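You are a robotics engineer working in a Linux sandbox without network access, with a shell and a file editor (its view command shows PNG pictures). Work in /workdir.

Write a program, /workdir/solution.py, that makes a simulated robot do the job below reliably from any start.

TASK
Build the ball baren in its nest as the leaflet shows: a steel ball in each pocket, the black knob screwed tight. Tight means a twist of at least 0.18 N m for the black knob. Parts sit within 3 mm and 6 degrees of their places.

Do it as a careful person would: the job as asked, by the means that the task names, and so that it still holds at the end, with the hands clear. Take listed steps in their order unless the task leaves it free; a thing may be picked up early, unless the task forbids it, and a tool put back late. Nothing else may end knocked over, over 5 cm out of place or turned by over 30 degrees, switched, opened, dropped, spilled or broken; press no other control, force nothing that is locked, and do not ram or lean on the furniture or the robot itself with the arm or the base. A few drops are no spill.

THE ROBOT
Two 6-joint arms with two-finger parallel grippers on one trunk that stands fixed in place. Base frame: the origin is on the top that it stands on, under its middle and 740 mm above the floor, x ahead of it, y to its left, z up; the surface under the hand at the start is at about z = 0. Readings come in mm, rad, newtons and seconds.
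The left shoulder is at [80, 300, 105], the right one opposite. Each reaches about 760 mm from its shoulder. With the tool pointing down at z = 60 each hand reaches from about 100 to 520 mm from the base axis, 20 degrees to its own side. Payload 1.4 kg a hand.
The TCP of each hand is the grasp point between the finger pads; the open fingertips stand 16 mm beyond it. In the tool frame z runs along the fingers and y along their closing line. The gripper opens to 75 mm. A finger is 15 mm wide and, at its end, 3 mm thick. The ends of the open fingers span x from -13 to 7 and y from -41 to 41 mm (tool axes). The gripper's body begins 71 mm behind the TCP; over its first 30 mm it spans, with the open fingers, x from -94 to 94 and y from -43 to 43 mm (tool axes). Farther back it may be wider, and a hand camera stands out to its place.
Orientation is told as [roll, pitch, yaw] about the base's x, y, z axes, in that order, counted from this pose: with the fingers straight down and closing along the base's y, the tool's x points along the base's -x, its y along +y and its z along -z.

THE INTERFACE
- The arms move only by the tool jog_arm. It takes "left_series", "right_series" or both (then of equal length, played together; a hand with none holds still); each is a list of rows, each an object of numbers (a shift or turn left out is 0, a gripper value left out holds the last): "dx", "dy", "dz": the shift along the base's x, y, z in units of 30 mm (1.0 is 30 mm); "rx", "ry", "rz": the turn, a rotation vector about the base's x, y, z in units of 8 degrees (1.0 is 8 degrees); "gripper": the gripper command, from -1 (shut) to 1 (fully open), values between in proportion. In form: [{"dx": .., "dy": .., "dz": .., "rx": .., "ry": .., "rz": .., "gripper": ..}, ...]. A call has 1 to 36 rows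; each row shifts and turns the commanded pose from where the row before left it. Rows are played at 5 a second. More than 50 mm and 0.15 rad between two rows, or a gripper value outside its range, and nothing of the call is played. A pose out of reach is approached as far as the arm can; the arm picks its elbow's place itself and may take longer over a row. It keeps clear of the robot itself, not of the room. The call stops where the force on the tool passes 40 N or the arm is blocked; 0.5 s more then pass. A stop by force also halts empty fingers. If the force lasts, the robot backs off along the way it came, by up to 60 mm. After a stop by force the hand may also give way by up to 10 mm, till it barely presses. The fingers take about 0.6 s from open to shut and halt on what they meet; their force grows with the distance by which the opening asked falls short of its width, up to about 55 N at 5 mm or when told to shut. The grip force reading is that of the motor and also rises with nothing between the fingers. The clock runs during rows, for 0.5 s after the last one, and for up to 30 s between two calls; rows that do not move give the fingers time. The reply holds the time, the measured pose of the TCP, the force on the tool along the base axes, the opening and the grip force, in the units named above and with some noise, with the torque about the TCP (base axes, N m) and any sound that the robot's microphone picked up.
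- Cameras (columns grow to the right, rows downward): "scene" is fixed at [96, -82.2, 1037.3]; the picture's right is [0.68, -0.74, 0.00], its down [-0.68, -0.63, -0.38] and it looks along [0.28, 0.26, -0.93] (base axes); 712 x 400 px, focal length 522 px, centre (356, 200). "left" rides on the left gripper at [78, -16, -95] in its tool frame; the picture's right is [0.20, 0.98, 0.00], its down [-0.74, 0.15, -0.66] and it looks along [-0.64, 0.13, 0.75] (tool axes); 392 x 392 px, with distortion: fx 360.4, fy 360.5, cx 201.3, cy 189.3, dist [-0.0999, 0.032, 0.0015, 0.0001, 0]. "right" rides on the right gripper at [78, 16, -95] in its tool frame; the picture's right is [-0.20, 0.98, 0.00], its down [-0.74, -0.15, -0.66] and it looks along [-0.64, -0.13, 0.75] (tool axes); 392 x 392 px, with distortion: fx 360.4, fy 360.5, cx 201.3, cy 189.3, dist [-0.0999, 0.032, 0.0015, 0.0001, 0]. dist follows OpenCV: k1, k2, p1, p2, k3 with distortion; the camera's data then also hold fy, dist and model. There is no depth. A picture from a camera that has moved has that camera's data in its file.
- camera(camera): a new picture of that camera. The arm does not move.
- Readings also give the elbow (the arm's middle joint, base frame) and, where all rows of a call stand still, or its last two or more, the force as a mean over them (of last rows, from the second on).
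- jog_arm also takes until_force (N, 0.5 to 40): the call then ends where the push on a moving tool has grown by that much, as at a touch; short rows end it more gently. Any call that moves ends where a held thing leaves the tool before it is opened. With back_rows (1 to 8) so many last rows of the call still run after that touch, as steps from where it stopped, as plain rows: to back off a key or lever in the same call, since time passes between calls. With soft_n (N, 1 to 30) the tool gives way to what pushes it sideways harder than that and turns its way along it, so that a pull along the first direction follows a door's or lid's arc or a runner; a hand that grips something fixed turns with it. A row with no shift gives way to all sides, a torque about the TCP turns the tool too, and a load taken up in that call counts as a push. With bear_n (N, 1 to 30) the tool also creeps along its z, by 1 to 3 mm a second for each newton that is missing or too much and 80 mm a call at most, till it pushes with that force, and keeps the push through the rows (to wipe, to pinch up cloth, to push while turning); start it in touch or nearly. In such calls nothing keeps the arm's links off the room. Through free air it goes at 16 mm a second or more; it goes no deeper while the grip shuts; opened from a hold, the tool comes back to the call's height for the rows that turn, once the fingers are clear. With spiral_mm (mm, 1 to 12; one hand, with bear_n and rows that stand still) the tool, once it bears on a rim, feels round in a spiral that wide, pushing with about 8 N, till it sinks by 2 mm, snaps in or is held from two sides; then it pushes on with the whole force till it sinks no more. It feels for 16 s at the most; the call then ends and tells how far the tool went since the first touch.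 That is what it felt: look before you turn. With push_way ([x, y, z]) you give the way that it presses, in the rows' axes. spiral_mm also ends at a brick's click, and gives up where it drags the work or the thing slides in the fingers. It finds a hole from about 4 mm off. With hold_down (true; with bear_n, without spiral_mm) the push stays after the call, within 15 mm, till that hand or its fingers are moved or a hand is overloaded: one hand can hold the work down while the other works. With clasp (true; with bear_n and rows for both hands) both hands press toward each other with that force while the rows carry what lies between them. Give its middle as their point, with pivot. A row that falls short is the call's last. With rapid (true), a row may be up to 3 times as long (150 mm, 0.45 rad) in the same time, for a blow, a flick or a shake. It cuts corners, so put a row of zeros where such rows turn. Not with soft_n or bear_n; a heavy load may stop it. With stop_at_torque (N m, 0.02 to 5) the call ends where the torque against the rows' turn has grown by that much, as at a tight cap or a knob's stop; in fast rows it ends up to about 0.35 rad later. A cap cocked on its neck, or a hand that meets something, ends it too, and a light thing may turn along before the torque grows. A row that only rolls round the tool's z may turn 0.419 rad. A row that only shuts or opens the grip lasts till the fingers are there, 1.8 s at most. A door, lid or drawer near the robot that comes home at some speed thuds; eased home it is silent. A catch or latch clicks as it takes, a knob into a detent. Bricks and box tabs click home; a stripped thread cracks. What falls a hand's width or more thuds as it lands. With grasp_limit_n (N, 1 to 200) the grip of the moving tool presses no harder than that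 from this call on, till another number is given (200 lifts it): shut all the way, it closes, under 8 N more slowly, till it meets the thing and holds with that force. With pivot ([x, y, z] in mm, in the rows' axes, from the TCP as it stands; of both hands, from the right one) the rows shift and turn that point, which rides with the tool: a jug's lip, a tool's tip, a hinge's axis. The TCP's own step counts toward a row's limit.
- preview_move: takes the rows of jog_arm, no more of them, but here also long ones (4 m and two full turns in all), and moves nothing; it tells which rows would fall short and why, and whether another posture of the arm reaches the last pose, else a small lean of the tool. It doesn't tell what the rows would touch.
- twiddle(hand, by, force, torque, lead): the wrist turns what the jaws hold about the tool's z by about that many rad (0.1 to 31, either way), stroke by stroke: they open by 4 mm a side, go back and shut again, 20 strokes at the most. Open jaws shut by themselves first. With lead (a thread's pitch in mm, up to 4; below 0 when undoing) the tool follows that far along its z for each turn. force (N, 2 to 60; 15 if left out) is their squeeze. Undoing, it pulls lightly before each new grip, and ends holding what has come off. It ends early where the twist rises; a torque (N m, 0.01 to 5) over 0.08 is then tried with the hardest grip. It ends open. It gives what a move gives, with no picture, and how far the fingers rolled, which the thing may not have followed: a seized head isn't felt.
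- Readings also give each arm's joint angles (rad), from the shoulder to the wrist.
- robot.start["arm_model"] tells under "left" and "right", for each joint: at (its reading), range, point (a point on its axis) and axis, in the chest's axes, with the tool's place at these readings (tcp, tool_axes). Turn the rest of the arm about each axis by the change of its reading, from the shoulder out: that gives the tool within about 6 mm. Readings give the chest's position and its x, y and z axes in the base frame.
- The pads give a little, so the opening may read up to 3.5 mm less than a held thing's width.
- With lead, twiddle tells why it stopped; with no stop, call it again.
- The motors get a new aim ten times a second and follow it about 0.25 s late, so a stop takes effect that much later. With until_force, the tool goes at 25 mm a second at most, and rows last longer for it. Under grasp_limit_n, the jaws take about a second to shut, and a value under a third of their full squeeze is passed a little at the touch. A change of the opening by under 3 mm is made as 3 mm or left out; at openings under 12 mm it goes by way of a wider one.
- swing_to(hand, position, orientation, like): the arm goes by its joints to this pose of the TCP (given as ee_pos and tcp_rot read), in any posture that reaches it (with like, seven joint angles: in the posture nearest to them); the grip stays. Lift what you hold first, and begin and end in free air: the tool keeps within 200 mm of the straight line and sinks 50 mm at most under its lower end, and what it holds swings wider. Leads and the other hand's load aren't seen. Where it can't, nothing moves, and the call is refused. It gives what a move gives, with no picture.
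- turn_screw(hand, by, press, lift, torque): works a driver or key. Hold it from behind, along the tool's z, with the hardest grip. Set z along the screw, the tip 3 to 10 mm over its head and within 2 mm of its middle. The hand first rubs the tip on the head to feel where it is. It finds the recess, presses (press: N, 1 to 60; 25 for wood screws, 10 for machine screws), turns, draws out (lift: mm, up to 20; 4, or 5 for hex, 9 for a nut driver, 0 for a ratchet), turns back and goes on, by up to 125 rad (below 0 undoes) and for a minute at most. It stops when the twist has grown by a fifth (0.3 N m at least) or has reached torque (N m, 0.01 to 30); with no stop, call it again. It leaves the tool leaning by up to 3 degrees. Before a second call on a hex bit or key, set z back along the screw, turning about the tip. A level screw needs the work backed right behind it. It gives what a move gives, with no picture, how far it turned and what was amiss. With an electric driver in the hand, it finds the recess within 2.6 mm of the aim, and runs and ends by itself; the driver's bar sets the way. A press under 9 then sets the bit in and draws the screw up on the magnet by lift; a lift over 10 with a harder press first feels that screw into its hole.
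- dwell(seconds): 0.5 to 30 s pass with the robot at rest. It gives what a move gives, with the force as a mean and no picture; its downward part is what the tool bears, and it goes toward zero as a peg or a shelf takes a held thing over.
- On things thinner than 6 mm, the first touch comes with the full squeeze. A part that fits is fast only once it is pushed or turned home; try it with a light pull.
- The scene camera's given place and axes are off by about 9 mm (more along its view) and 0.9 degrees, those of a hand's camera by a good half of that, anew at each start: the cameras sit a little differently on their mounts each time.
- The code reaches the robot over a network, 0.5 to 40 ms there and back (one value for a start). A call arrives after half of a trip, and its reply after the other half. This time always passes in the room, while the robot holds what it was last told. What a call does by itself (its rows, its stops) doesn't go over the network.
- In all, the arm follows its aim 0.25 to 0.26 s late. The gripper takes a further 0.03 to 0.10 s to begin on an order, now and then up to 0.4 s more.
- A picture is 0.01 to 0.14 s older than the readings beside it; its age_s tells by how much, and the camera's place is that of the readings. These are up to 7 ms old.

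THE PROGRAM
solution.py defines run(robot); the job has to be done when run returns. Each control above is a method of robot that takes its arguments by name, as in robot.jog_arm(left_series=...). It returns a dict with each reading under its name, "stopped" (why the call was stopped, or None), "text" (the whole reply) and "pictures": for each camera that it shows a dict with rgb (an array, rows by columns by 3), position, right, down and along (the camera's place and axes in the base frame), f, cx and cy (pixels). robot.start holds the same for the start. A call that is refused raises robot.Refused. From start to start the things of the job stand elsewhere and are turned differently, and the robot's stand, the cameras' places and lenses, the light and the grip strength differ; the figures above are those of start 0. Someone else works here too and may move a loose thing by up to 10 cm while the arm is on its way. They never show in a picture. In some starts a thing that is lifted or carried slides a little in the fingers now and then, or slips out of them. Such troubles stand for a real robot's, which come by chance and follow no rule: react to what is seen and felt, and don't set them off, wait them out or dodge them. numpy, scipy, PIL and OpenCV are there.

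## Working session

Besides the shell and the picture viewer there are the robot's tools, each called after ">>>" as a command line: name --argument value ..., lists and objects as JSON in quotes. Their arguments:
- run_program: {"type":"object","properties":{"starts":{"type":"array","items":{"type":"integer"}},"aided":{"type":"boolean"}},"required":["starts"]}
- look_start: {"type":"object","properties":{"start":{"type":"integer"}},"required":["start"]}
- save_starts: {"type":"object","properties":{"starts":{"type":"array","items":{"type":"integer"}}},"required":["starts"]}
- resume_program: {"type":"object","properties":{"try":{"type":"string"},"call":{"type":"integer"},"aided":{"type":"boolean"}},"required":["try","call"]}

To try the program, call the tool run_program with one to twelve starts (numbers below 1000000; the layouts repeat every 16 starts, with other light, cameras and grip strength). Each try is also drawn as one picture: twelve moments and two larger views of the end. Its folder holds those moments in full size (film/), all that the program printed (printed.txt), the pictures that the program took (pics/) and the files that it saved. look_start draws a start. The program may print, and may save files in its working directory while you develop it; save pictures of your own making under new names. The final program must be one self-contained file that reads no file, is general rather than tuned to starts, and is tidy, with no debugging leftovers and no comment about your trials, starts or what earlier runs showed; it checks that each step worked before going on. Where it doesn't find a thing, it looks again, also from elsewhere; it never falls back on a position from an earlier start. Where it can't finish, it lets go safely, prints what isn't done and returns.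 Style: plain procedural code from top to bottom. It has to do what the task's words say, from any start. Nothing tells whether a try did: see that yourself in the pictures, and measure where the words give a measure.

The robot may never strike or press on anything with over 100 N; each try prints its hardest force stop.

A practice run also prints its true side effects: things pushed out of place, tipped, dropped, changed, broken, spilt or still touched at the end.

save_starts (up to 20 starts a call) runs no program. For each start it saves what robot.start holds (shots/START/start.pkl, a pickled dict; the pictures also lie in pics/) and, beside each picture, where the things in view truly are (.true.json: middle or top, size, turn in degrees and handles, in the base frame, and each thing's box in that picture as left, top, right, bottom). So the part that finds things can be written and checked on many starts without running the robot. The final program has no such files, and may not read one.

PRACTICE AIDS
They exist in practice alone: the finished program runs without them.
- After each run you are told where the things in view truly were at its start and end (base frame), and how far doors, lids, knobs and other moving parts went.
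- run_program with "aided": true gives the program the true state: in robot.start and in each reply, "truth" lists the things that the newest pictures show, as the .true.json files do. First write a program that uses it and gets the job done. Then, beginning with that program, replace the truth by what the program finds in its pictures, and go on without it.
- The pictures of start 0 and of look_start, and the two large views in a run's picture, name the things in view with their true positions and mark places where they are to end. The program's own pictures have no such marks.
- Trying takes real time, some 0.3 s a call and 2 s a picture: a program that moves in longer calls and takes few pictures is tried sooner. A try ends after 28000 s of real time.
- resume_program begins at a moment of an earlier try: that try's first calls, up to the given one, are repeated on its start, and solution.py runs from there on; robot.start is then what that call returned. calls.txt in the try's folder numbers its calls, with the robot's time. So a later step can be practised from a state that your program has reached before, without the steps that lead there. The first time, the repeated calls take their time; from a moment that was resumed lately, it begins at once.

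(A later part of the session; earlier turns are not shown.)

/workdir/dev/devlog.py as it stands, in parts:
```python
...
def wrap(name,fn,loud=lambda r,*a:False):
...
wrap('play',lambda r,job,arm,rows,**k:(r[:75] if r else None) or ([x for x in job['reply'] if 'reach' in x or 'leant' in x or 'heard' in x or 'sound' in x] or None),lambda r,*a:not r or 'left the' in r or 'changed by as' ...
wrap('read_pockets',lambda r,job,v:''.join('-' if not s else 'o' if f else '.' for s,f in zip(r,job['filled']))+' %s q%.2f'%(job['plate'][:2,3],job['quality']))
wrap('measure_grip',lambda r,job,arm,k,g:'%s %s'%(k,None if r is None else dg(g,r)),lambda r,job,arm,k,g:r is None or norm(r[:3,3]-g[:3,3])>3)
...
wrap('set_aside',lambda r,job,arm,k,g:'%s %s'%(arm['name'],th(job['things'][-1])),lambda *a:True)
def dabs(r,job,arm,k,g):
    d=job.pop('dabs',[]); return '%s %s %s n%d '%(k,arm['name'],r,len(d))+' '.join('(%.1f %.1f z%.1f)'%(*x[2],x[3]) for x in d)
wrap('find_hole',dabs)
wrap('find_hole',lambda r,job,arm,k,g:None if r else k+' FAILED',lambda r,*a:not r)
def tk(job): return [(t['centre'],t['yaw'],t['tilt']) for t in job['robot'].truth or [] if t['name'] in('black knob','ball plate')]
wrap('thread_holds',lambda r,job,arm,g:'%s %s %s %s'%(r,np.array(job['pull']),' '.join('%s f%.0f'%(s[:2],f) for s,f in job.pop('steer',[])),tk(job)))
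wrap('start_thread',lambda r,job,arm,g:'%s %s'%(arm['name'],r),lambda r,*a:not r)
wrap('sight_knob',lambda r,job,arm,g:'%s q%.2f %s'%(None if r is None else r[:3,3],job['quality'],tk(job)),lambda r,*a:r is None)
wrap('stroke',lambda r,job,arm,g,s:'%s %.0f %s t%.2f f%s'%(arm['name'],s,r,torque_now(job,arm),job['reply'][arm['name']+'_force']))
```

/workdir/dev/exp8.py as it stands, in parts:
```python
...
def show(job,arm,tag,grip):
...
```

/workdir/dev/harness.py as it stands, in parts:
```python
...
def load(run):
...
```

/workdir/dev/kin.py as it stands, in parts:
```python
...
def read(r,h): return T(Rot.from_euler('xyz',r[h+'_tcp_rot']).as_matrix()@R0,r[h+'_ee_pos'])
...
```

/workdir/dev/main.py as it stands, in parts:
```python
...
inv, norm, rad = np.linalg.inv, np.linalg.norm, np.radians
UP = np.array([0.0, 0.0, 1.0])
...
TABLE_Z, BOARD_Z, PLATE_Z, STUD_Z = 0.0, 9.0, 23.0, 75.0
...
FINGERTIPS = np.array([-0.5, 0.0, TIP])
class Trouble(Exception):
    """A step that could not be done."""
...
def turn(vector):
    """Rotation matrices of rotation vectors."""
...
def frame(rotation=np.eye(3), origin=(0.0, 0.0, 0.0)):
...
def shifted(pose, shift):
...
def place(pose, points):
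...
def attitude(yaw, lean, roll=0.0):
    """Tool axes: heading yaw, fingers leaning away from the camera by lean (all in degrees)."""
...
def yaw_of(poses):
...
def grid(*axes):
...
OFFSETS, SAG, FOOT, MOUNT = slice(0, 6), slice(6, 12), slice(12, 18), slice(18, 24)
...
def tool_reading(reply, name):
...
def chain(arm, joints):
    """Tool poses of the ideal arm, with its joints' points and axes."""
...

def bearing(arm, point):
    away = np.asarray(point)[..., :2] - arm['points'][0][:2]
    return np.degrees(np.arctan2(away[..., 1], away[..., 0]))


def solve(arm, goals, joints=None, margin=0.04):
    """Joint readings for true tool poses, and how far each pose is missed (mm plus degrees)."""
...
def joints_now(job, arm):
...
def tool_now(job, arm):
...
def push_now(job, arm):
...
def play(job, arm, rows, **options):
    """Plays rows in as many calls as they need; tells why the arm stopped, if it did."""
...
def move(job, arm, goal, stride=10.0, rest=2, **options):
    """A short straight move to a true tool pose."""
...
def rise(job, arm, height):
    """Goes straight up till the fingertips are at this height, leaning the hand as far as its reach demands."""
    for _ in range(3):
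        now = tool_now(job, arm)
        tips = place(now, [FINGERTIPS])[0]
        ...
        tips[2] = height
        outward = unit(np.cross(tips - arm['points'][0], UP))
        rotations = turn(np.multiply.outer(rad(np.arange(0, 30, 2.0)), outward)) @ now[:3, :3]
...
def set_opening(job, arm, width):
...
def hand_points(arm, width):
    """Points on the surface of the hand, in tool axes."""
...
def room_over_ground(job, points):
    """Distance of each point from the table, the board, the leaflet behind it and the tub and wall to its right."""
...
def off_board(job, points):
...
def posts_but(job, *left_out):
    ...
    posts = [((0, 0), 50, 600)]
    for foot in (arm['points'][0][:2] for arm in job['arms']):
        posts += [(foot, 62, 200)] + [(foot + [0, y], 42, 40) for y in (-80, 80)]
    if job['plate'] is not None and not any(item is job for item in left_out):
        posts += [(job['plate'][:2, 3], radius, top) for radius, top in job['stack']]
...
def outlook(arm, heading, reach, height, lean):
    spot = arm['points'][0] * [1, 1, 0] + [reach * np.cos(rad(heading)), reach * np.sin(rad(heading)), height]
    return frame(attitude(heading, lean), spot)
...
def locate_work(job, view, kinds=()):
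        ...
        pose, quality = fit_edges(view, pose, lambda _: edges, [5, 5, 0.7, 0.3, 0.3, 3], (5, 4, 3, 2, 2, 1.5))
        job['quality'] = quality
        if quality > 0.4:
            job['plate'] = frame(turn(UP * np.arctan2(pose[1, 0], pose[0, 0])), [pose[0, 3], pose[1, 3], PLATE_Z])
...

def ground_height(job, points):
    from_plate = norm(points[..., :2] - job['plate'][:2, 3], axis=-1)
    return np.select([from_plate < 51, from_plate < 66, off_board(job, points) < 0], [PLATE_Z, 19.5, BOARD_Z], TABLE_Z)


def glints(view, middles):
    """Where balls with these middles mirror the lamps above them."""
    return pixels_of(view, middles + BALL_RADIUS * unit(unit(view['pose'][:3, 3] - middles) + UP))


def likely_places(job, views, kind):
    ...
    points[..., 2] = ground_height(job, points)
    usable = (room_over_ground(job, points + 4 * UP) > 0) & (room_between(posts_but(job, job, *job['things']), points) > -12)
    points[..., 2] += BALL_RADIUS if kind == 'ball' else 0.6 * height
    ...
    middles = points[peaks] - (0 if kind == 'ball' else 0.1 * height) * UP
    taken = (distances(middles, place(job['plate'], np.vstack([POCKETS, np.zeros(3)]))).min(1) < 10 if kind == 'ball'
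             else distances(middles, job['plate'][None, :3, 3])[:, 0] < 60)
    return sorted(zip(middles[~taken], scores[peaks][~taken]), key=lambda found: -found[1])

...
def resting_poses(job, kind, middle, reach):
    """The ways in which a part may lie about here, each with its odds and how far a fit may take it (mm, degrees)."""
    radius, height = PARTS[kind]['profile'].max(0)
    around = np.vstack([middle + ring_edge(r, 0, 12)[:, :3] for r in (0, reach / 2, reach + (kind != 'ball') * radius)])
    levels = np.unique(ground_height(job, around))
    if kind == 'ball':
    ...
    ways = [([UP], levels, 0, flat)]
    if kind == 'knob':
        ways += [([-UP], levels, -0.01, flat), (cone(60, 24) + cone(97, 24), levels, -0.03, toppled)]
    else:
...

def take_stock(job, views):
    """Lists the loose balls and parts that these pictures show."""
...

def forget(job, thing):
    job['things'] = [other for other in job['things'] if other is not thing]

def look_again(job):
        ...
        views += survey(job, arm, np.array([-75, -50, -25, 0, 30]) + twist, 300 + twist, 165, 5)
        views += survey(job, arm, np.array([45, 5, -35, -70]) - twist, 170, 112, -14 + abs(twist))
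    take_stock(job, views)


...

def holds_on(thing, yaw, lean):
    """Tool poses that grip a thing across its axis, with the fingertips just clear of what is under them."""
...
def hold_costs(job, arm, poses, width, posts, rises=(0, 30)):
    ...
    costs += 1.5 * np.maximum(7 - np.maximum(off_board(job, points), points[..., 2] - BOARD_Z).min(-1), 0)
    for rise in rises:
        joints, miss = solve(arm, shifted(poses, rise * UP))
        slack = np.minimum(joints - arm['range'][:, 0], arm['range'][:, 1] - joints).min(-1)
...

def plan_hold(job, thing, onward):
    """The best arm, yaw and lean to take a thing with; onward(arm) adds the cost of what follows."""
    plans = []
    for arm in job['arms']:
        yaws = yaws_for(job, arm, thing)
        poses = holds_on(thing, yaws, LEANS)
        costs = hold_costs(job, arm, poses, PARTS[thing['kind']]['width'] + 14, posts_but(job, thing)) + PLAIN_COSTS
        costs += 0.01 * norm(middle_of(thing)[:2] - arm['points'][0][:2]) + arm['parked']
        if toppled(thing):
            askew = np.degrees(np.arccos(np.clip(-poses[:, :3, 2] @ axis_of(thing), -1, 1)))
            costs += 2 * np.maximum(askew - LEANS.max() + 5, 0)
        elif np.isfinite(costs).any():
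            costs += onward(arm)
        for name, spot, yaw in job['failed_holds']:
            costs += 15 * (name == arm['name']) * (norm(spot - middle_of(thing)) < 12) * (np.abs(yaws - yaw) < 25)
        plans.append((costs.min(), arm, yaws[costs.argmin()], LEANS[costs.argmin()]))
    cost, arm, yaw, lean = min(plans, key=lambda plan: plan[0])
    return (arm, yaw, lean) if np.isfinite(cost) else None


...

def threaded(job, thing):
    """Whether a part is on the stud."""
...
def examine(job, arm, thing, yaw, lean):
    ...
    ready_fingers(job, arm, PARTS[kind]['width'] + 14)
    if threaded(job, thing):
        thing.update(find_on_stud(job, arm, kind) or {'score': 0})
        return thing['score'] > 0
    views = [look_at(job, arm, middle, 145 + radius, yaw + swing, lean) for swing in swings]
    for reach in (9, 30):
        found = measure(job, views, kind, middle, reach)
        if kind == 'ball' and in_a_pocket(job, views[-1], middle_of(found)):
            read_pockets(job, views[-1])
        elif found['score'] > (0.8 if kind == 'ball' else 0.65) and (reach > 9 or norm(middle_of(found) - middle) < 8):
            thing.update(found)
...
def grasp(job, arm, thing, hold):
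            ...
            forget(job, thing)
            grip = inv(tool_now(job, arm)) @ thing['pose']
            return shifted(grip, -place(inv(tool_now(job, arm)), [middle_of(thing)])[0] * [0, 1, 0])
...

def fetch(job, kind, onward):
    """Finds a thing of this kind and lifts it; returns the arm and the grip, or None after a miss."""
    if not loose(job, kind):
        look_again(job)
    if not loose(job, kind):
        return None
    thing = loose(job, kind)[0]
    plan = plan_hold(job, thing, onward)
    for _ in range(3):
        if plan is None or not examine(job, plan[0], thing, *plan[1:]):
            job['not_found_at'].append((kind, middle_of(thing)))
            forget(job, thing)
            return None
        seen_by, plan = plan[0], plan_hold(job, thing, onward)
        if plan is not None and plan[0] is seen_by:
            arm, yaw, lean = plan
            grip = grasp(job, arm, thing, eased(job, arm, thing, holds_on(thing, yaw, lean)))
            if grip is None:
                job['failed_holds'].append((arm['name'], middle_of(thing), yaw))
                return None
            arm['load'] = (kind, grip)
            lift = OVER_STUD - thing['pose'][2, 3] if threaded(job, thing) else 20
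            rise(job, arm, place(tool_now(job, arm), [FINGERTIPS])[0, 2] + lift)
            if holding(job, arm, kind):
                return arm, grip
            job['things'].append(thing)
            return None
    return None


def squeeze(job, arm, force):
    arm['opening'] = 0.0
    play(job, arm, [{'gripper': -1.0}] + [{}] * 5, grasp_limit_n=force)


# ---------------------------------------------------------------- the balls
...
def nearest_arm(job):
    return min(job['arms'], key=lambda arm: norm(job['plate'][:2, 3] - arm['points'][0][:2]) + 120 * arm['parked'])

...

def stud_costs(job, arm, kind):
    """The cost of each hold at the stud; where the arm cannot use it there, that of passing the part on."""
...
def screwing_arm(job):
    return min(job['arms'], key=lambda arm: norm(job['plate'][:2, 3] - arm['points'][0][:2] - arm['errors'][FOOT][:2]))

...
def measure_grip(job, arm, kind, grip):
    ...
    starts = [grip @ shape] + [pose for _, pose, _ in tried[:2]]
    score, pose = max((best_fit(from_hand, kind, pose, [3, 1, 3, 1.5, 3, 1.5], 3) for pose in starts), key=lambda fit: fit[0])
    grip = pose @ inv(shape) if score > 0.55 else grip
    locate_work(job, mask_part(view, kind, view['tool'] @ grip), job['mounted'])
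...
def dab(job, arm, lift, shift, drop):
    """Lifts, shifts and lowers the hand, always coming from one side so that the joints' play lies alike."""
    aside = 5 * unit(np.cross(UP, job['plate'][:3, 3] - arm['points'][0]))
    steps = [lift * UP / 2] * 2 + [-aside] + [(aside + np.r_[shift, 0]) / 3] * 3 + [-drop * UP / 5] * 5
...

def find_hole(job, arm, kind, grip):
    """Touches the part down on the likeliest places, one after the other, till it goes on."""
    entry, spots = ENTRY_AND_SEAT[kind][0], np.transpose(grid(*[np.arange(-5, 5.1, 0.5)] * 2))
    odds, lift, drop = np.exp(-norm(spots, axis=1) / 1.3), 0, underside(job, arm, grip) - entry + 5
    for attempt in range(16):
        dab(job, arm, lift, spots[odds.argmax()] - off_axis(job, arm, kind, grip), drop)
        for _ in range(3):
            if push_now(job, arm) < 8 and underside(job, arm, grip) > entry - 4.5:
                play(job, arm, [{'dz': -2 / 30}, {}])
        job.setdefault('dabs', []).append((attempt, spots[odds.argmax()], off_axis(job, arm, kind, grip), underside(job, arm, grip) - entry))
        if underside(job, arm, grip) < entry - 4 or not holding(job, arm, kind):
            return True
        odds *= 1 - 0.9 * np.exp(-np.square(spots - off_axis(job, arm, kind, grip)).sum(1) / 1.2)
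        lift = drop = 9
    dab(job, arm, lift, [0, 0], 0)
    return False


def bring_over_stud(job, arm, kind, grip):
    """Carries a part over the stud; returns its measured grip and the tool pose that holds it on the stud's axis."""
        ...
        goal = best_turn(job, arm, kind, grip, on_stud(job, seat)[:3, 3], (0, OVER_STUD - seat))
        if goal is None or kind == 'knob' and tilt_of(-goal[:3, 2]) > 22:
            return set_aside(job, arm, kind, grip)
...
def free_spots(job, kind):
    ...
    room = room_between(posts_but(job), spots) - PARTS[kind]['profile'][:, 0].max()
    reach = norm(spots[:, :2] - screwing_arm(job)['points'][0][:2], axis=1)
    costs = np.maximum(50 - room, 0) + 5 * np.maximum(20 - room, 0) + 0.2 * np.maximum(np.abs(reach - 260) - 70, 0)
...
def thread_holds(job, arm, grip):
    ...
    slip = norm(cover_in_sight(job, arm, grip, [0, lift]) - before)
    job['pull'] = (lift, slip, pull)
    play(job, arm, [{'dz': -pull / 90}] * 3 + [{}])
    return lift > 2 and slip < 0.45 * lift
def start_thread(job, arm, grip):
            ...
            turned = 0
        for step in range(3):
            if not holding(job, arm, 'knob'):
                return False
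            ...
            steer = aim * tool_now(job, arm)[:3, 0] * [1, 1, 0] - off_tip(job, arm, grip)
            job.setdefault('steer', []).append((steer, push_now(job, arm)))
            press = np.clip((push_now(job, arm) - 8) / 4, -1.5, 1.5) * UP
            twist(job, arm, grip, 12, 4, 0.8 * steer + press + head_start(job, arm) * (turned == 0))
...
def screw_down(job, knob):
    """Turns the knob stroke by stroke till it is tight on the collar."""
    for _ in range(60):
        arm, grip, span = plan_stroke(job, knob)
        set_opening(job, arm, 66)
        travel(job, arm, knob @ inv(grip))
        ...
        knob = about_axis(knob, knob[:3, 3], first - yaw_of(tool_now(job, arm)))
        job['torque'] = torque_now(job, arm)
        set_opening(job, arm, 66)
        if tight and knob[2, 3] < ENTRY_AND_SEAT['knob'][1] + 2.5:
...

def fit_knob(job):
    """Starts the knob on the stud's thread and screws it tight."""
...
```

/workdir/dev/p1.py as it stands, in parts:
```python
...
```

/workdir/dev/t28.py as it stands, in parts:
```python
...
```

View /tmp/m.png

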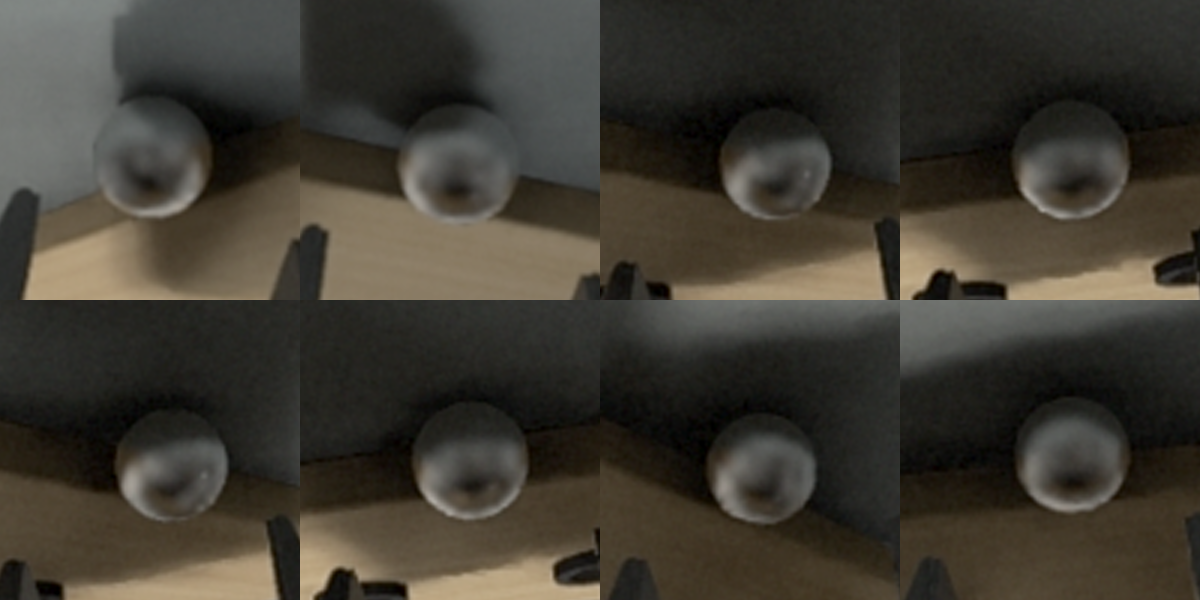

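```bash
cd /workdir/dev; cp main.py main_027.py; cat > e.py <<'E'
exec(open('p1.py').read())
# ---- feet
rep('''def bearing(arm, point):
    away = np.asarray(point)[..., :2] - arm['points'][0][:2]
''','''def foot_of(arm):
    """Where the arm's first axis meets the table."""
    return (arm['points'][0] + arm['errors'][FOOT][:3]) * [1, 1, 0]


def reach_to(arm, point):
    return norm(np.asarray(point)[..., :2] - foot_of(arm)[:2], axis=-1)


def bearing(arm, point):
    away = np.asarray(point)[..., :2] - foot_of(arm)[:2]
''')
rep("np.cross(tips - arm['points'][0], UP)","np.cross(tips - foot_of(arm), UP)")
rep('''    for foot in (arm['points'][0][:2] for arm in job['arms']):
        posts += [(foot, 62, 200)] + [(foot + [0, y], 42, 40) for y in (-80, 80)]
''','''    for foot in (foot_of(arm)[:2] for arm in job['arms']):
        posts += [(foot, 47, 200)] + [(foot + [0, y], 36, 3) for y in (-64, 64)]
''')
rep("spot = arm['points'][0] * [1, 1, 0] + [reach","spot = foot_of(arm) + [reach")
rep("0.01 * norm(middle_of(thing)[:2] - arm['points'][0][:2])","0.01 * reach_to(arm, middle_of(thing))")
rep("norm(job['plate'][:2, 3] - arm['points'][0][:2]) + 120","reach_to(arm, job['plate'][:3, 3]) + 120")
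rep("norm(job['plate'][:2, 3] - arm['points'][0][:2] - arm['errors'][FOOT][:2]))","reach_to(arm, job['plate'][:3, 3]))")
rep("job['plate'][:3, 3] - arm['points'][0]))","job['plate'][:3, 3] - foot_of(arm)))")
rep("reach = norm(spots[:, :2] - screwing_arm(job)['points'][0][:2], axis=1)","reach = reach_to(screwing_arm(job), spots)")
rep('''    for rise in rises:
        joints, miss = solve(arm, shifted(poses, rise * UP))''','''    costs += np.maximum(72 - reach_to(arm, points).min(-1), 0)
    for rise in rises:
        joints, miss = solve(arm, shifted(poses, rise * UP))''')
rep("room_between(posts_but(job, job, *job['things']), points) > -12)","room_between(posts_but(job, job, *job['things']), points + 4 * UP) > 0)")
rep('''        views += survey(job, arm, np.array([45, 5, -35, -70]) - twist, 170, 112, -14 + abs(twist))
''','''        views += survey(job, arm, np.array([45, 5, -35, -70]) - twist, 170, 112, -14 + abs(twist))
        views += survey(job, arm, np.array([-65, -10, 45]) + twist, 130, 112, -36)
''')
fn('holds_on','''
def holds_on(thing, yaw, lean, roll=0.0):
    """Tool poses that grip a thing across its axis, with the fingertips just clear of what is under them."""
    if toppled(thing):
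        rotation, rim = attitude(yaw, lean), place(thing['pose'], [KNOB_RIM * UP])[0]
        return frame(rotation, rim - rotation @ (FINGERTIPS - 4.5 * UP))
    rotation, square = (upright(axis_of(thing)) @ attitude(yaw, angle, roll) for angle in (lean, 0.0))
    rise = PARTS[thing['kind']]['floor'] + 1 + 5.5 * np.abs(np.sin(rad(lean))) + 14 * abs(np.sin(rad(roll)))
    return frame(rotation, thing['pose'][:3, 3] - np.asarray(rise)[..., None] * square[..., 2] - rotation @ FINGERTIPS)
''')
fn('plan_hold','''
def plan_hold(job, thing, onward):
    """The best arm, yaw, lean and roll to take a thing with; onward(arm) adds the cost of what follows."""
    plans, middle = [], middle_of(thing)
    for arm in job['arms']:
        yaws, cramped = yaws_for(job, arm, thing), thing['kind'] == 'ball' and reach_to(arm, middle) < 125
        extra = PLAIN_COSTS + 0.01 * reach_to(arm, middle) + arm['parked'] + (0 if toppled(thing) else onward(arm))
        for name, spot, yaw in job['failed_holds']:
            extra = extra + 15 * (name == arm['name']) * (norm(spot - middle) < 12) * (np.abs(yaws - yaw) < 25)
        for roll in (0, -8, 8, -15, 15) if cramped else (0,):
            poses = holds_on(thing, yaws, LEANS, roll)
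            costs = hold_costs(job, arm, poses, PARTS[thing['kind']]['width'] + 14, posts_but(job, thing)) + extra + 0.8 * abs(roll)
            if toppled(thing):
                askew = np.degrees(np.arccos(np.clip(-poses[:, :3, 2] @ axis_of(thing), -1, 1)))
                costs += 2 * np.maximum(askew - LEANS.max() + 5, 0)
            plans.append((costs.min(), arm, yaws[costs.argmin()], LEANS[costs.argmin()], roll))
    best = min(plans, key=lambda plan: plan[0])
    return best[1:] if np.isfinite(best[0]) else None
''')
fn('fetch','''
def fetch(job, kind, onward):
    """Finds a thing of this kind and lifts it; returns the arm and the grip, or None after a miss."""
    if not loose(job, kind):
        look_again(job)
    if not loose(job, kind):
        return None
    thing = loose(job, kind)[0]
    plan = plan_hold(job, thing, onward)
    for _ in range(3):
        if plan is None or not examine(job, plan[0], thing, *plan[1:3]):
            job['not_found_at'].append((kind, middle_of(thing)))
            return forget(job, thing)
        seen_by, plan = plan[0], plan_hold(job, thing, onward)
        if plan is not None and plan[0] is seen_by:
            break
    if plan is None:
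        return forget(job, thing)
    arm = plan[0]
    grip = grasp(job, arm, thing, eased(job, arm, thing, holds_on(thing, *plan[1:])))
    if grip is not None:
        arm['load'] = (kind, grip)
        lift = OVER_STUD - thing['pose'][2, 3] if off_middle(job, thing) < 66 else 20
        rise(job, arm, place(tool_now(job, arm), [FINGERTIPS])[0, 2] + lift)
        if holding(job, arm, kind):
            forget(job, thing)
            return arm, grip
    else:
        job['failed_holds'].append((arm['name'], middle_of(thing), plan[1]))
    thing['misses'] = thing.get('misses', 0) + 1
    if thing['misses'] >= 3:
        job['not_found_at'].append((kind, middle_of(thing)))
        forget(job, thing)
    return None
''')
rep('''            forget(job, thing)
            grip = inv(tool_now''','''            grip = inv(tool_now''')
fn('threaded','''
def off_middle(job, thing):
    return norm(middle_of(thing)[:2] - job['plate'][:2, 3])
''')
rep("    if threaded(job, thing):\n","    if kind != 'ball' and off_middle(job, thing) < 13:\n")
rep('''    for reach in (9, 30):
        found = measure(job, views, kind, middle, reach)
        if kind == 'ball' and in_a_pocket(job, views[-1], middle_of(found)):
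            read_pockets(job, views[-1])
        elif found['score'] > (0.8 if kind == 'ball' else 0.65) and''','''    needed = 0.8 if kind == 'ball' and not doubts(job, kind, middle) else 0.65
    for reach in (9, 30):
        found = measure(job, [without_seated_balls(job, view) for view in views] if kind == 'ball' else views, kind, middle, reach)
        if kind == 'ball' and in_a_pocket(job, views[-1], middle_of(found)):
            read_pockets(job, views[-1])
        elif found['score'] > needed and''')
fn('take_stock','''
def doubts(job, kind, middle):
    """How often such a thing was looked for here in vain."""
    return sum(other == kind and norm(middle - spot) < 12 for other, spot in job['not_found_at'])


def without_seated_balls(job, view):
    view = {key: value for key, value in view.items() if key != 'ball'}
    for middle in place(job['plate'], POCKETS - 3 * UP)[job['filled']]:
        if place(inv(view['pose']), [middle])[0, 2] > 60:
            view = mask_part(view, 'ball', frame(origin=middle))
    return view


def take_stock(job, views):
    """Lists the loose balls and parts that these pictures show."""
    job['things'] = []
    for kind in STACK[len(job['mounted']):]:
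        found = [measure(job, clearest(views, kind, middle, 2), kind, middle, 25)
                 for middle, _ in likely_places(job, views, kind)[:5 if kind == 'knob' else 3]]
        found.sort(key=lambda thing: thing['score'] - 0.15 * doubts(job, kind, middle_of(thing)))
        job['things'] += [thing for thing in found if thing['score'] > 0.5][-1:]
    parts = [(middle_of(thing)[:2], *size) for thing in job['things'] for size in bulk(thing)]
    for middle, score in likely_places(job, [without_seated_balls(job, view) for view in views], 'ball'):
        sure = score > (0.55 if doubts(job, 'ball', middle) else 0.2)
        if sure and room_between(parts, middle) > 0 and len(loose(job, 'ball')) < sum(~job['filled']):
            job['things'].append({'kind': 'ball', 'pose': frame(origin=middle), 'score': score})
''')
fn('ground_height','''
def ground_height(job, points):
    """The height of the table, the board, the nest or the work under each point."""
    from_plate = norm(points[..., :2] - job['plate'][:2, 3], axis=-1)
    ground = np.select([from_plate < 51, from_plate < 66, off_board(job, points) < 0], [PLATE_Z, 19.5, BOARD_Z], TABLE_Z)
    for kind in job['mounted']:
        for radius, height in PARTS[kind]['profile']:
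            ground = np.maximum(ground, (from_plate < radius) * (ENTRY_AND_SEAT[kind][1] + height))
    return ground
''')
rep('''    taken = (distances(middles, place(job['plate'], np.vstack([POCKETS, np.zeros(3)]))).min(1) < 10 if kind == 'ball'
             else distances(middles, job['plate'][None, :3, 3])[:, 0] < 60)
''','''    on_work = job['filled'].all() and kind == STACK[len(job['mounted'])] and kind != 'cover'
    taken = (distances(middles, place(job['plate'], np.vstack([POCKETS, np.zeros(3)]))).min(1) < 10 if kind == 'ball'
             else distances(middles, job['plate'][None, :3, 3])[:, 0] < (0 if on_work else 60))
''')
# ---- stud
rep('''    if kind == 'knob':
        costs += 2 * np.maximum(np.abs(LEANS - 5) - 10, 0)''','''    if kind in STEEP_HOLDS:
        costs += 2 * np.maximum(np.abs(LEANS - 5) - 10, 0)''')
rep("if goal is None or kind == 'knob' and tilt_of","if goal is None or kind in STEEP_HOLDS and tilt_of")
rep('''def stud_costs(job, arm, kind):''','''# The parts that the hand's camera cannot measure, or the wrist not turn, in a hand that leans much.
STEEP_HOLDS = ('collar', 'knob')


def stud_costs(job, arm, kind):''')
rep('''    score, pose = max((best_fit(from_hand, kind, pose, [3, 1, 3, 1.5, 3, 1.5], 3) for pose in starts), key=lambda fit: fit[0])
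''','''    fits = [best_fit(from_hand, kind, pose, [3, 1, 3, 1.5, 3, 1.5], 3) for pose in starts]
    score, pose = max(fits, key=lambda fit: fit[0] - 0.005 * tilt_of((inv(grip) @ fit[1] @ inv(shape))[:3, 2]))
''')
fn('find_hole','''
def find_hole(job, arm, kind, grip):
    """Touches the part down on the likeliest places, one after the other, till it goes on."""
    entry, spots = ENTRY_AND_SEAT[kind][0], np.transpose(grid(*[np.arange(-5, 5.1, 0.5)] * 2))
    odds, lift, drop, deeper = np.exp(-norm(spots, axis=1) / 1.3), 0, underside(job, arm, grip) - entry + 5, 0
    for _ in range(16):
        dab(job, arm, lift, spots[odds.argmax()] - off_axis(job, arm, kind, grip), drop)
        while deeper < 8 and push_now(job, arm) < 8 and underside(job, arm, grip) > entry - 4.5:
            play(job, arm, [{'dz': -2 / 30}, {}])
            deeper += 2
        if not holding(job, arm, kind):
            return True
        if underside(job, arm, grip) < entry - 4:
            return kind != 'collar' or norm(off_axis(job, arm, kind, grip)) < 8
        odds *= 1 - 0.9 * np.exp(-np.square(spots - off_axis(job, arm, kind, grip)).sum(1) / 1.2)
        back = 2 * (deeper > 0)
        lift, drop, deeper = 9 + deeper, 9 + deeper - back, deeper - back
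    return False
''')
fn('mount','''
def put_on_stud(job, arm, kind, grip):
    """Lets a held part down on the stud; where it will not go on, it is set aside to be taken anew."""
    for _ in range(3):
        over = bring_over_stud(job, arm, kind, grip)
        if over is None or slide_on(job, arm, kind, *over):
            return
        grip = over[0]
        move(job, arm, at_height(tool_now(job, arm), grip, OVER_STUD), 4)
    set_aside(job, arm, kind, grip)


def mount(job, kind):
    """Puts a part on the stud and sees that it has gone all the way down."""
    for _ in range(10):
        taken = fetch(job, kind, lambda arm: stud_costs(job, arm, kind))
        if taken is not None:
            put_on_stud(job, taken[0], kind, taken[1])
        thing = None if loose(job, kind) else find_on_stud(job, taken[0] if taken else nearest_arm(job), kind)
        if thing is not None and seated(job, thing):
            job['mounted'].append(kind)
            job['stack'] += bulk(thing)
            return
        job['things'] += [thing] * (thing is not None)
    raise Trouble('the %s is not on the stud' % kind)
''')
rep('''    radius, height = PARTS[kind]['profile'].max(0)
    view = look_at(''','''    radius, height = PARTS[kind]['profile'].max(0)
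    ready_fingers(job, arm, max(arm['opening'], PARTS[kind]['width'] + 10))
    view = look_at(''')
rep('''    for _ in range(60):
        arm, grip, span = plan_stroke(job, knob)
''','''    for count in range(40):
        if count > 8 and knob[2, 3] > STUD_Z - 2:
            job['things'].append({'kind': 'knob', 'pose': knob, 'score': 0})
            return False
        arm, grip, span = plan_stroke(job, knob)
''')
fn('fit_knob','''
def start_knob(job):
    """Fetches the knob and starts it on the stud's thread; returns its pose there, or None."""
    taken = fetch(job, 'knob', lambda arm: stud_costs(job, arm, 'knob'))
    over = None if taken is None else bring_over_stud(job, taken[0], 'knob', taken[1])
    if over is None:
        return None
    arm, grip = taken[0], over[0]
    if start_thread(job, arm, grip):
        knob = frame(turn(rad(yaw_of(tool_now(job, arm))) * UP), on_stud(job, STUD_Z - 1)[:3, 3])
        set_opening(job, arm, 66)
        return knob
    if holding(job, arm, 'knob'):
        rise(job, arm, OVER_STUD + 16)
        set_aside(job, arm, 'knob', grip)
    return None


def fit_knob(job):
    """Starts the knob on the stud's thread and screws it tight."""
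    work, knob = job['stack'], None
    for _ in range(12):
        if knob is None:
            job['stack'] = work
            knob = start_knob(job)
        job['stack'] = work + bulk({'kind': 'knob', 'pose': on_stud(job, STUD_Z)})
        if knob is not None and screw_down(job, knob):
            return job['mounted'].append('knob')
        thing, knob = None if loose(job, 'knob') else find_on_stud(job, nearest_arm(job), 'knob'), None
        if thing is not None and tilt_of(axis_of(thing)) < 6:
            knob = frame(turn(np.arctan2(thing['pose'][1, 0], thing['pose'][0, 0]) * UP), thing['pose'][:3, 3])
        elif thing is not None:
            job['things'].append(thing)
    raise Trouble('the knob is not screwed tight')
''')
# ---- no development hooks
rep("        job['quality'] = quality\n","")
rep("    job['pull'] = (lift, slip, pull)\n","")
rep("            job.setdefault('steer', []).append((steer, push_now(job, arm)))\n","")
rep("        job['torque'] = torque_now(job, arm)\n","")
rep("        for step in range(3):\n            if not holding","        for _ in range(3):\n            if not holding")
save()
E
python e.py; grep -n "points'\]\[0\]\|threaded" main.py
python - <<'E'
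s=open('devlog.py').read()
s=s.replace("' %s q%.2f'%(job['plate'][:2,3],job['quality'])","' %s'%(job['plate'][:2,3],)")
i=s.index("def dabs(");j=s.index("wrap('find_hole',lambda")
s=s[:i]+"""wrap('dab',lambda r,job,arm,l,sh,d:None if not d else 'off %s z%.1f'%((tool_now(job,arm)@arm['load'][1])[:2,3]-job['plate'][:2,3],underside(job,arm,arm['load'][1])))
wrap('find_hole',lambda r,job,arm,k,g:'%s %s %s'%(k,arm['name'],r))
"""+s[j:]
s=s.replace("""'%s %s %s %s'%(r,np.array(job['pull']),' '.join('%s f%.0f'%(s[:2],f) for s,f in job.pop('steer',[])),tk(job))""","'%s %s'%(r,tk(job))")
s=s.replace("'%s q%.2f %s'%(None if r is None else r[:3,3],job['quality'],tk(job))","'%s %s'%(None if r is None else r[:3,3],tk(job))")
s+="wrap('plan_hold',lambda r,job,t,o:None if r is None else '%s %s yaw %.0f lean %.0f roll %.0f'%(t['kind'],r[0]['name'],*r[1:]))\n"
open('devlog.py','w').write(s)
E
cat > t47.py <<'E'
from t18 import *
D=load('027_start2'); job=D['job']; job['failed_holds']=[]; job['things']=[]
for p in ([108,357,8],[120,357,8],[127,363,8],[146,363,17],[98,176,8],[150,290,17]):
    t={'kind':'ball','pose':frame(origin=p)}
    r=plan_hold(job,t,lambda a:0); h=holds_on(t,*r[1:]); pts=place(h,hand_points(r[0],30))
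    print(p,r[0]['name'],np.array(r[1:]),reach_to(r[0],pts).min().round(),room_over_ground(job,pts).min().round(1),place(inv(h),[p])[0],hold_costs(job,r[0],h[None],30,posts_but(job)))
E
python t47.py
```

```text
119:    foot = frame(origin=arm['points'][0]) @ nudge(errors[FOOT]) @ frame(origin=-arm['points'][0])
125:    return (arm['points'][0] + arm['errors'][FOOT][:3]) * [1, 1, 0]
[108, 357, 8] left [-31.1  20.  -15. ] 53.0 0.4 [-0.7  0.  15.5] [31.9]
[120, 357, 8] left [ 73.9 -35.  -15. ] 51.0 0.9 [-0.9 -0.  16.6] [36.1]
[127, 363, 8] left [118.9 -25.  -15. ] 55.0 0.8 [-0.5  0.  16. ] [29.4]
[146, 363, 17] left [88.9 -5.   0. ] 73.0 2.0 [-0.   0.  10.5] [7.4]
[98, 176, 8] left [-166.1    5.     0. ] 85.0 2.0 [-1.  -0.  10.5] [0.]
[150, 290, 17] left [ 58.9 -25.    0. ] 72.0 2.2 [ 1.1  0.  12.7] [7.2]
```

```bash
cd /workdir/dev; python t39.py 027_start7 027_start16 027_start10 | cut -c1-420; grep -n -B4 -A6 "grasp knob None" ../runs/027_start7/log.txt | cut -c1-200
```

```text
027_start7 522 dabs [('disc', '3'), ('ring', '8'), ('cover', '2'), ('collar', '1')] pulls 2 strokes 10 ['t0.66'] board [] grasps 8
    348 ['right hand out of reach, approached as far as the arm can'] ["row 3 (row 3: the arm would meet the robot's body; short by 2.0 mm and 0.087 rad)"]
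    357 ['right hand out of reach, approached as far as the arm can'] ["row 16 (row 16: the arm would meet the robot's body; short by 1.0 mm and 0.052 rad)"]
    359 ['right hand out of reach, approached as far as the arm can'] ["row 2 (row 2: the arm would meet the robot's body; short by 3.0 mm and 0.07 rad)"]
    368 ['right hand out of reach, approached as far as the arm can'] ["row 4 (row 4: the arm would meet the robot's body; short by 3.0 mm and 0.052 rad)"]
027_start16 499 dabs [('disc', '1'), ('ring', '4'), ('cover', '2'), ('collar', '1')] pulls 1 strokes 11 ['t0.63'] board [] grasps 8
    486 ['left hand out of reach, approached as far as the arm can'] ["row 1 (row 1: the arm can't take that pose from this posture; short by 0.0 mm and 0.052 rad)"]
    496 ['left hand out of reach, approached as far as the arm can'] ["row 1 (row 1: the arm can't take that pose from this posture; short by 0.0 mm and 0.07 rad)"]
027_start10 493 dabs [('disc', '5'), ('ring', '1'), ('cover', '1'), ('collar', '1')] pulls 3 strokes 11 ['t0.66'] board [] grasps 8
    452 ['right hand out of reach, approached as far as the arm can'] ['row 19 (row 19: joint 4 at its end (1 is at the shoulder); short by 3.0 mm and 0.052 rad)']
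64-348 examine right True knob [124 -70  15] t180 s0.96 err [ 0.  -2.7 -0.8] t180
65-349 play ['right hand out of reach, approached as far as the arm can']
66-351 settle 33.5
67-355 settle 47.4
68:355 grasp knob None w57.4
69-358 play ['right hand out of reach, approached as far as the arm can']
70-360 play ['right hand out of reach, approached as far as the arm can']
71-361 examine right True knob [126 -71  15] t180 s0.98 err [ 2.1 -3.8 -0.6] t180
72-367 grasp knob [-15.4   0.1  -6.4] w42.8
73-369 play ['right hand out of reach, approached as far as the arm can']
74-378 set_aside right knob [ 224 -194   31] t100 s0.00
```

```bash
cd /workdir/dev; cat > t48.py <<'E'
from t18 import *
D=load('027_start7'); calls(D,341,371); job=dict(D['job']); arm=job['arms'][1]
print(job['plate'][:3,3],foot_of(arm))
for i in (347,348,349,350,352,354,357,359,362,365,368):
    job['reply']=D['calls'][i][2]
    if 'right_ee_pos' not in job['reply']: continue
    T=tool_now(job,arm); Tr=tool_reading(job['reply'],'right'); pts=place(Tr,hand_points(arm,57)); k=norm(pts[:,:2],axis=1).argmin()
    print(i,yaw_of(T).round(),tilt_of(-T[:3,2]).round(),joints_now(job,arm).round(2).tolist(),pts[k],hand_points(arm,57)[k],reach_to(arm,pts).min().round())
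E
python t48.py | cut -c1-200; python t28.py 027_start7 344,346,348,357,359,361
```

```text
341 r 574.2 1 [0 0 0] [286.3 -24.9 120.6] [4.3 4.7 2.1] 57.4 0.0 None []
342 r 578.6 19 [-145.5  -70.8  -65.1] [140.8 -99.3  56.3] [ 2.5  2.7 -0.1] 57.4 0.1 None []
343 camera
344 r 584.5 26 [-54.6  -3.2  -4.5] [  86.2 -100.4   52.7] [0.7 2.5 2.3] 57.4 0.0 None []
345 camera
346 r 590.2 24 [ 31.9 -11.3   1.2] [ 114.7 -111.1   51.6] [ 1.2 -2.1  2. ] 57.4 0.1 None []
347 camera
348 r 593.2 16 [ -8.5  31.4 -12.1] [ 116.2 -106.4   57.9] [-1.7 -0.5 -3.2] 57.4 0.1 None []
349 r 600.9 36 [ -6.2  15.9 -14.7] [ 117.  -106.7   58. ] [-1.5 -0.6 -1.1] 57.4 0.1 None []
350 r 606.4 25 [-3.8 10.9 -9.7] [ 117.1 -106.7   58.2] [-1.6  0.1 -1.1] 57.4 0.0 None []
351 r 614.2 36 [ -9.   21.7 -32.4] [ 117.2 -106.6   58.3] [-0.6  0.5 -0.4] 57.4 0.1 None []
352 r 616.9 11 [-2.1  5.5 -8. ] [ 117.2 -106.6   58.3] [-0.8  0.2 -0.3] 57.4 0.0 None []
353 r 624.6 36 [ -6.9  16.2 -25.6] [ 117.2 -106.7   58.3] [-0.4 -0.6  0.5] 57.4 0.1 None []
354 r 630.2 25 [ -4.2  10.9 -17. ] [ 117.1 -106.7   58.3] [-0.4 -0.2  0.3] 57.4 0.0 None []
355 r 633.7 14 [20.9 24.3  1.7] [136.9 -85.4  58.6] [-4.  -2.3 -0.9] 57.4 0.2 None []
356 camera
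357 r 637.5 23 [-43.9 -18.7  -7. ] [ 102.2 -100.5   53. ] [1.8 2.7 1.6] 57.4 0.1 None []
358 camera
359 r 638.5 8 [16.2 -7.3  0.5] [ 104.6 -100.4   53.1] [-1.   2.9  2.1] 57.4 0.1 None []
360 camera
361 r 641.8 7 [  9.2  17.6 -11.7] [113.5 -83.1  41.7] [-0.2  2.4  1.3] 57.4 0.1 None []
362 r 643.1 4 [ 0.3  0.3 -6.3] [112.3 -81.3  36.4] [ 2.1 -0.2  2.4] 57.4 0.0 None []
363 r 644.0 2 [ 1.6 -1.5 -1. ] [114.5 -82.6  35.5] [-1.2  0.8  1.5] 57.4 0.0 None []
364 r 645.8 6 [ -0.7  -0.1 -15.9] [113.4 -82.4  19.5] [ 2.6 -0.5  2.4] 57.4 0.0 None []
365 r 646.7 2 [ 0.5 -0.2 -1.8] [113.4 -83.   17.2] [-2.  -5.2  4.1] 57.5 0.2 None []
366 r 649.0 6 [0 0 0] [113.  -82.8  17.2] [-0.5 -0.1  3.2] 42.8 35.0 None []
367 r 650.8 6 [ 0.1 -0.2 20. ] [113.6 -81.7  36.6] [ 0.1 -0.2 -3.3] 42.8 34.8 None []
368 r 652.8 27 [ 100.3 -114.    27. ] [ 134.1 -102.8   41.8] [-3.1 -1.  -2.7] 42.8 35.2 None []
369 r 660.6 36 [ 27.9 -42.8   2.5] [ 142.1 -109.7   42.6] [-3.1 -2.  -2.5] 42.8 35.3 None []
370 r 668.3 36 [ 31.7 -32.2   1.9] [ 169.7 -137.3   42.3] [-2.7  1.  -1.5] 42.8 34.9 None []
[309.7  -7.1  23. ] [  72.2 -297.     0. ]
348 101.0 40.0 [1.01, -0.66, 2.62, 0.65, 1.09, -0.58] [ 73.5 -87.1 175. ] [-94.  45. -71.] 67.0
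349 101.0 40.0 [1.01, -0.66, 2.62, 0.65, 1.09, -0.58] [ 74.4 -87.3 175.1] [-94.  45. -71.] 67.0
350 101.0 40.0 [1.01, -0.66, 2.62, 0.65, 1.09, -0.58] [ 74.5 -87.3 175.3] [-94.  45. -71.] 67.0
352 101.0 40.0 [1.01, -0.66, 2.62, 0.65, 1.09, -0.58] [ 74.6 -87.1 175.4] [-94.  45. -71.] 67.0
354 101.0 40.0 [1.01, -0.66, 2.62, 0.65, 1.09, -0.58] [ 74.7 -87.  175.4] [-94.  45. -71.] 67.0
357 90.0 25.0 [1.47, -0.47, 2.48, 0.72, 1.67, -0.12] [ 36.3 -46.6 143.2] [-85.8  54.5 -71. ] 66.0
359 89.0 25.0 [1.45, -0.47, 2.48, 0.71, 1.66, -0.12] [ 40.2 -46.4 144.3] [-85.8  54.5 -71. ] 66.0
362 102.0 40.0 [1.11, -0.55, 2.67, 0.44, 1.13, -0.5] [ 60.3 -72.  148.6] [-85.8  54.5 -71. ] 87.0
365 102.0 39.0 [1.1, -0.5, 2.72, 0.35, 1.14, -0.5] [ 61.6 -71.1 129.2] [-85.8  54.5 -71. ] 86.0
368 84.0 33.0 [0.95, -0.45, 2.55, 0.62, 1.15, -0.34] [109.  -63.1 156.5] [-85.8  54.5 -71. ] 68.0
```

View /workdir/runs/027_start7/film.png

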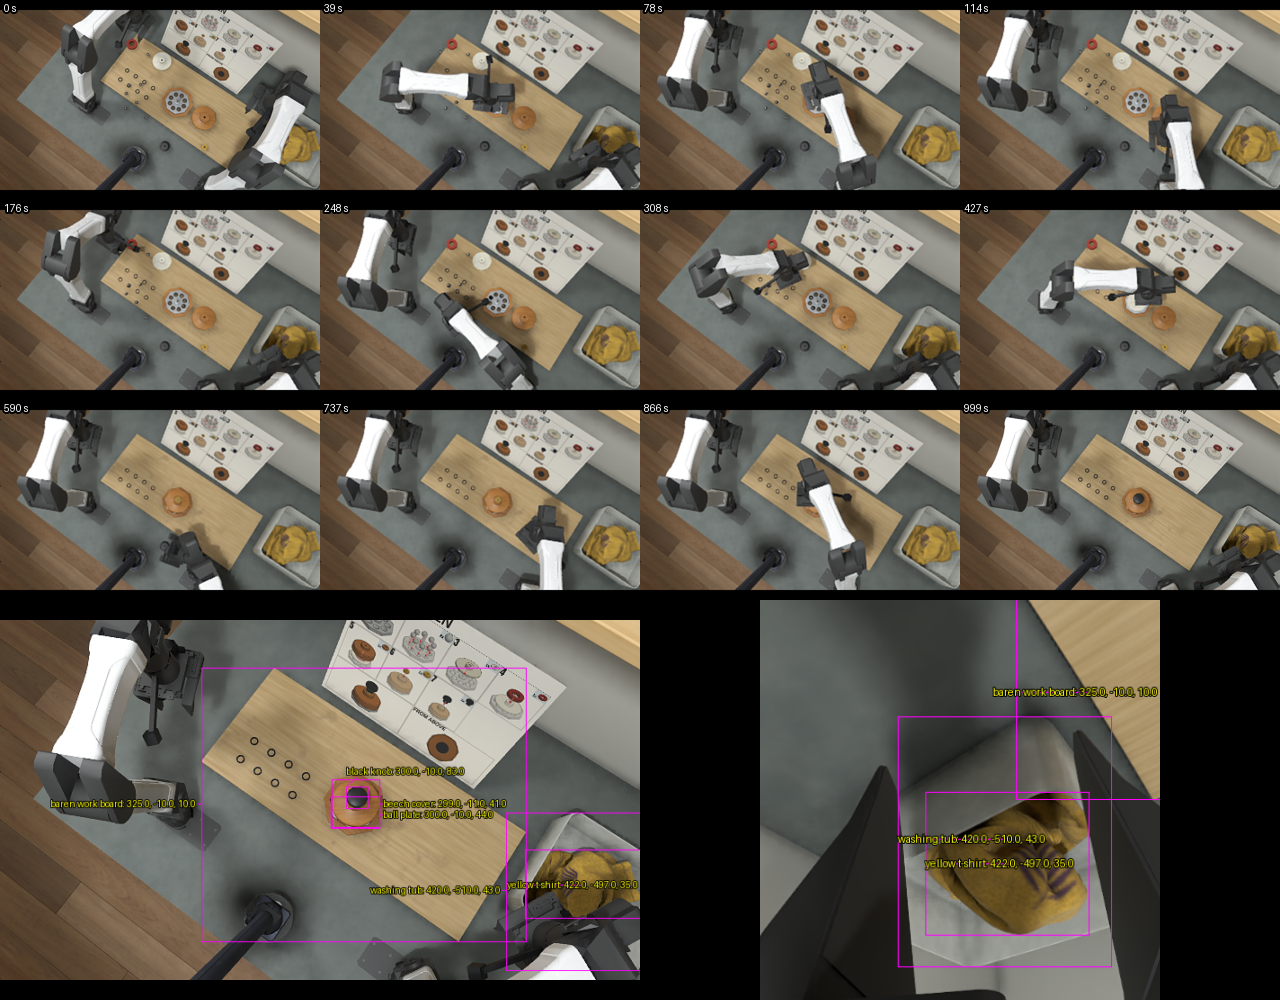

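```bash
cd /workdir/dev; cat > t49.py <<'E'
from t18 import *
import re
out=pickle.load(open('../runs/028_start2/out.pkl','rb'))
n,job,_=pickle.load(open('../runs/027_start2/mark_found.pkl','rb')); arm=job['arms'][0]; p=np.array([108,357,8.]); b=np.degrees(np.arctan2(57,48))
rows=[]
for sw,ln,ro,rr,text in out:
    rot=attitude(b+sw,ln,ro); goal=frame(rot,p-rot@(FINGERTIPS-5*UP)); q=solve(arm,goal)[0]; T=chain(arm,q)[0]
    H=hand_points(arm,26); pts=place(T,H); r=norm(pts[:,:2]-arm['points'][0][:2],axis=1)
    cam=place(T,[arm['mount'][:3,3]])[0]; bar=place(T,[[x,-16,-110] for x in (20,40,60)]); body=(H[:,2]<=-70)&(H[:,0]<20)
    rows.append(('every row' in text,sw,ln,ro,norm(cam[:2]-arm['points'][0][:2]),cam[2],r[body].min(),pts[body][r[body].argmin(),2],r[H[:,2]>-70].min()))
R=np.array(rows,float); np.set_printoptions(precision=0)
print(R[R[:,0]==1][:,1:]); print(R[(R[:,0]==0)&(R[:,4]>70)&(R[:,6]>38)][:,1:])
E
python t49.py
```

```text
[[-110.  -35.  -15.  101.  135.   58.   85.   63.]
 [-110.  -25.  -15.  110.  135.   59.   92.   64.]
 [-110.  -15.  -15.  122.  131.   60.   87.   65.]
 [ -95.  -35.  -15.  102.  134.   69.   84.   72.]
 [ -95.  -35.    0.   67.  134.   54.   76.   58.]
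 [ -95.  -25.  -15.  107.  134.   66.   91.   71.]
 [ -95.  -15.  -15.  115.  130.   65.   95.   71.]
 [ -95.   -5.  -15.  126.  122.   66.   97.   71.]
 [ -80.  -35.  -15.  102.  133.   80.   84.   76.]
 [ -80.  -25.  -15.  102.  133.   74.   90.   77.]
 [ -80.  -15.  -15.  106.  128.   68.   94.   73.]
 [ -80.   -5.  -15.  114.  121.   65.   96.   71.]
 [ -65.  -35.  -15.  100.  133.   90.   83.   75.]
 [ -65.  -25.  -15.   96.  132.   82.   89.   76.]
 [ -65.  -15.  -15.   96.  127.   73.   94.   76.]
 [ -65.   -5.  -15.  100.  119.   65.   96.   71.]
 [ -50.  -35.  -15.   97.  132.   99.   82.   74.]
 [ -50.  -25.  -15.   89.  131.   89.   89.   75.]
 [ -50.  -15.  -15.   84.  126.   78.   93.   76.]
 [ -50.   -5.  -15.   85.  118.   67.   95.   72.]
 [ -35.  -35.  -15.   93.  131.  107.   82.   74.]
 [   0.  -35.   15.   88.  120.  123.   72.   81.]]
[[-110.  -15.    0.   96.  131.   39.   89.   47.]
 [-110.   -5.  -15.  136.  123.   59.   94.   65.]
 [-110.   -5.    0.  115.  125.   38.   88.   48.]
 [-110.   10.  -15.  157.  104.   60.  103.   65.]
 [ -95.  -25.    0.   73.  134.   46.   83.   54.]
 [ -95.  -15.    0.   85.  130.   42.   88.   52.]
 [ -95.   -5.    0.  101.  123.   43.   91.   52.]
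 [ -95.   10.  -15.  144.  103.   64.   99.   70.]
 [ -95.   10.    0.  128.  106.   41.   93.   51.]
 [ -95.   25.  -15.  159.   77.   63.  110.   68.]
 [ -80.  -15.    0.   74.  128.   49.   87.   57.]
 [ -80.   -5.    0.   86.  121.   43.   90.   53.]
 [ -80.   10.  -15.  128.  102.   66.   94.   70.]
 [ -80.   10.    0.  110.  104.   45.   88.   52.]
 [ -80.   25.  -15.  142.   76.   62.   97.   67.]
 [ -65.   -5.    0.   70.  119.   48.   89.   56.]
 [ -65.   10.  -15.  111.  101.   58.   93.   65.]
 [ -65.   25.  -15.  123.   76.   58.   97.   61.]
 [ -50.   10.  -15.   92.  100.   53.   93.   60.]
 [ -50.   25.  -15.  103.   75.   45.   84.   51.]
 [ -50.   40.  -15.  111.   44.   42.   90.   45.]
 [ -35.  -35.    0.   71.  131.  105.   73.   76.]
 [ -35.  -25.  -15.   80.  130.   95.   88.   75.]
 [ -35.  -15.  -15.   72.  125.   83.   92.   76.]
 [ -35.   10.  -15.   72.   99.   51.   92.   58.]
 [   0.  -35.  -15.   80.  129.  119.   81.   76.]
 [   0.  -35.    0.   77.  129.  122.   74.   79.]
 [   0.  -25.   15.   70.  119.  111.   79.   83.]
 [  85.  -35.    0.   88.  128.   62.   74.   56.]
 [  85.  -35.   15.  121.  119.   73.   82.   58.]
 [  85.  -25.    0.   90.  126.   52.   81.   55.]
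 [  85.  -25.   15.  123.  117.   67.   88.   61.]
 [  85.  -15.    0.   97.  120.   43.   86.   49.]
 [  85.  -15.   15.  127.  112.   62.   93.   64.]
 [  85.   -5.   15.  133.  103.   59.   94.   65.]
 [  85.   10.    0.  127.   95.   39.   86.   48.]
 [  85.   10.   15.  146.   86.   61.   92.   66.]
 [  85.   25.   15.  157.   62.   64.   99.   69.]
 [ 100.  -35.    0.   88.  128.   45.   74.   46.]
 [ 100.  -35.   15.  121.  119.   60.   82.   55.]
 [ 100.  -25.   15.  126.  117.   57.   88.   59.]
 [ 100.  -15.   15.  134.  112.   56.   92.   61.]
 [ 100.   -5.   15.  143.  104.   58.   94.   63.]
 [ 100.   10.    0.  143.   96.   40.   93.   49.]
 [ 100.   10.   15.  158.   86.   63.   99.   68.]
 [ 100.   25.   15.  172.   62.   68.   98.   71.]
 [ 115.  -35.   15.  119.  119.   46.   82.   49.]
 [ 115.  -25.   15.  128.  118.   47.   88.   52.]
 [ 115.  -15.   15.  138.  113.   51.   92.   55.]
 [ 115.   -5.   15.  150.  105.   54.   93.   59.]
 [ 115.   10.   15.  169.   87.   60.   99.   64.]]
```

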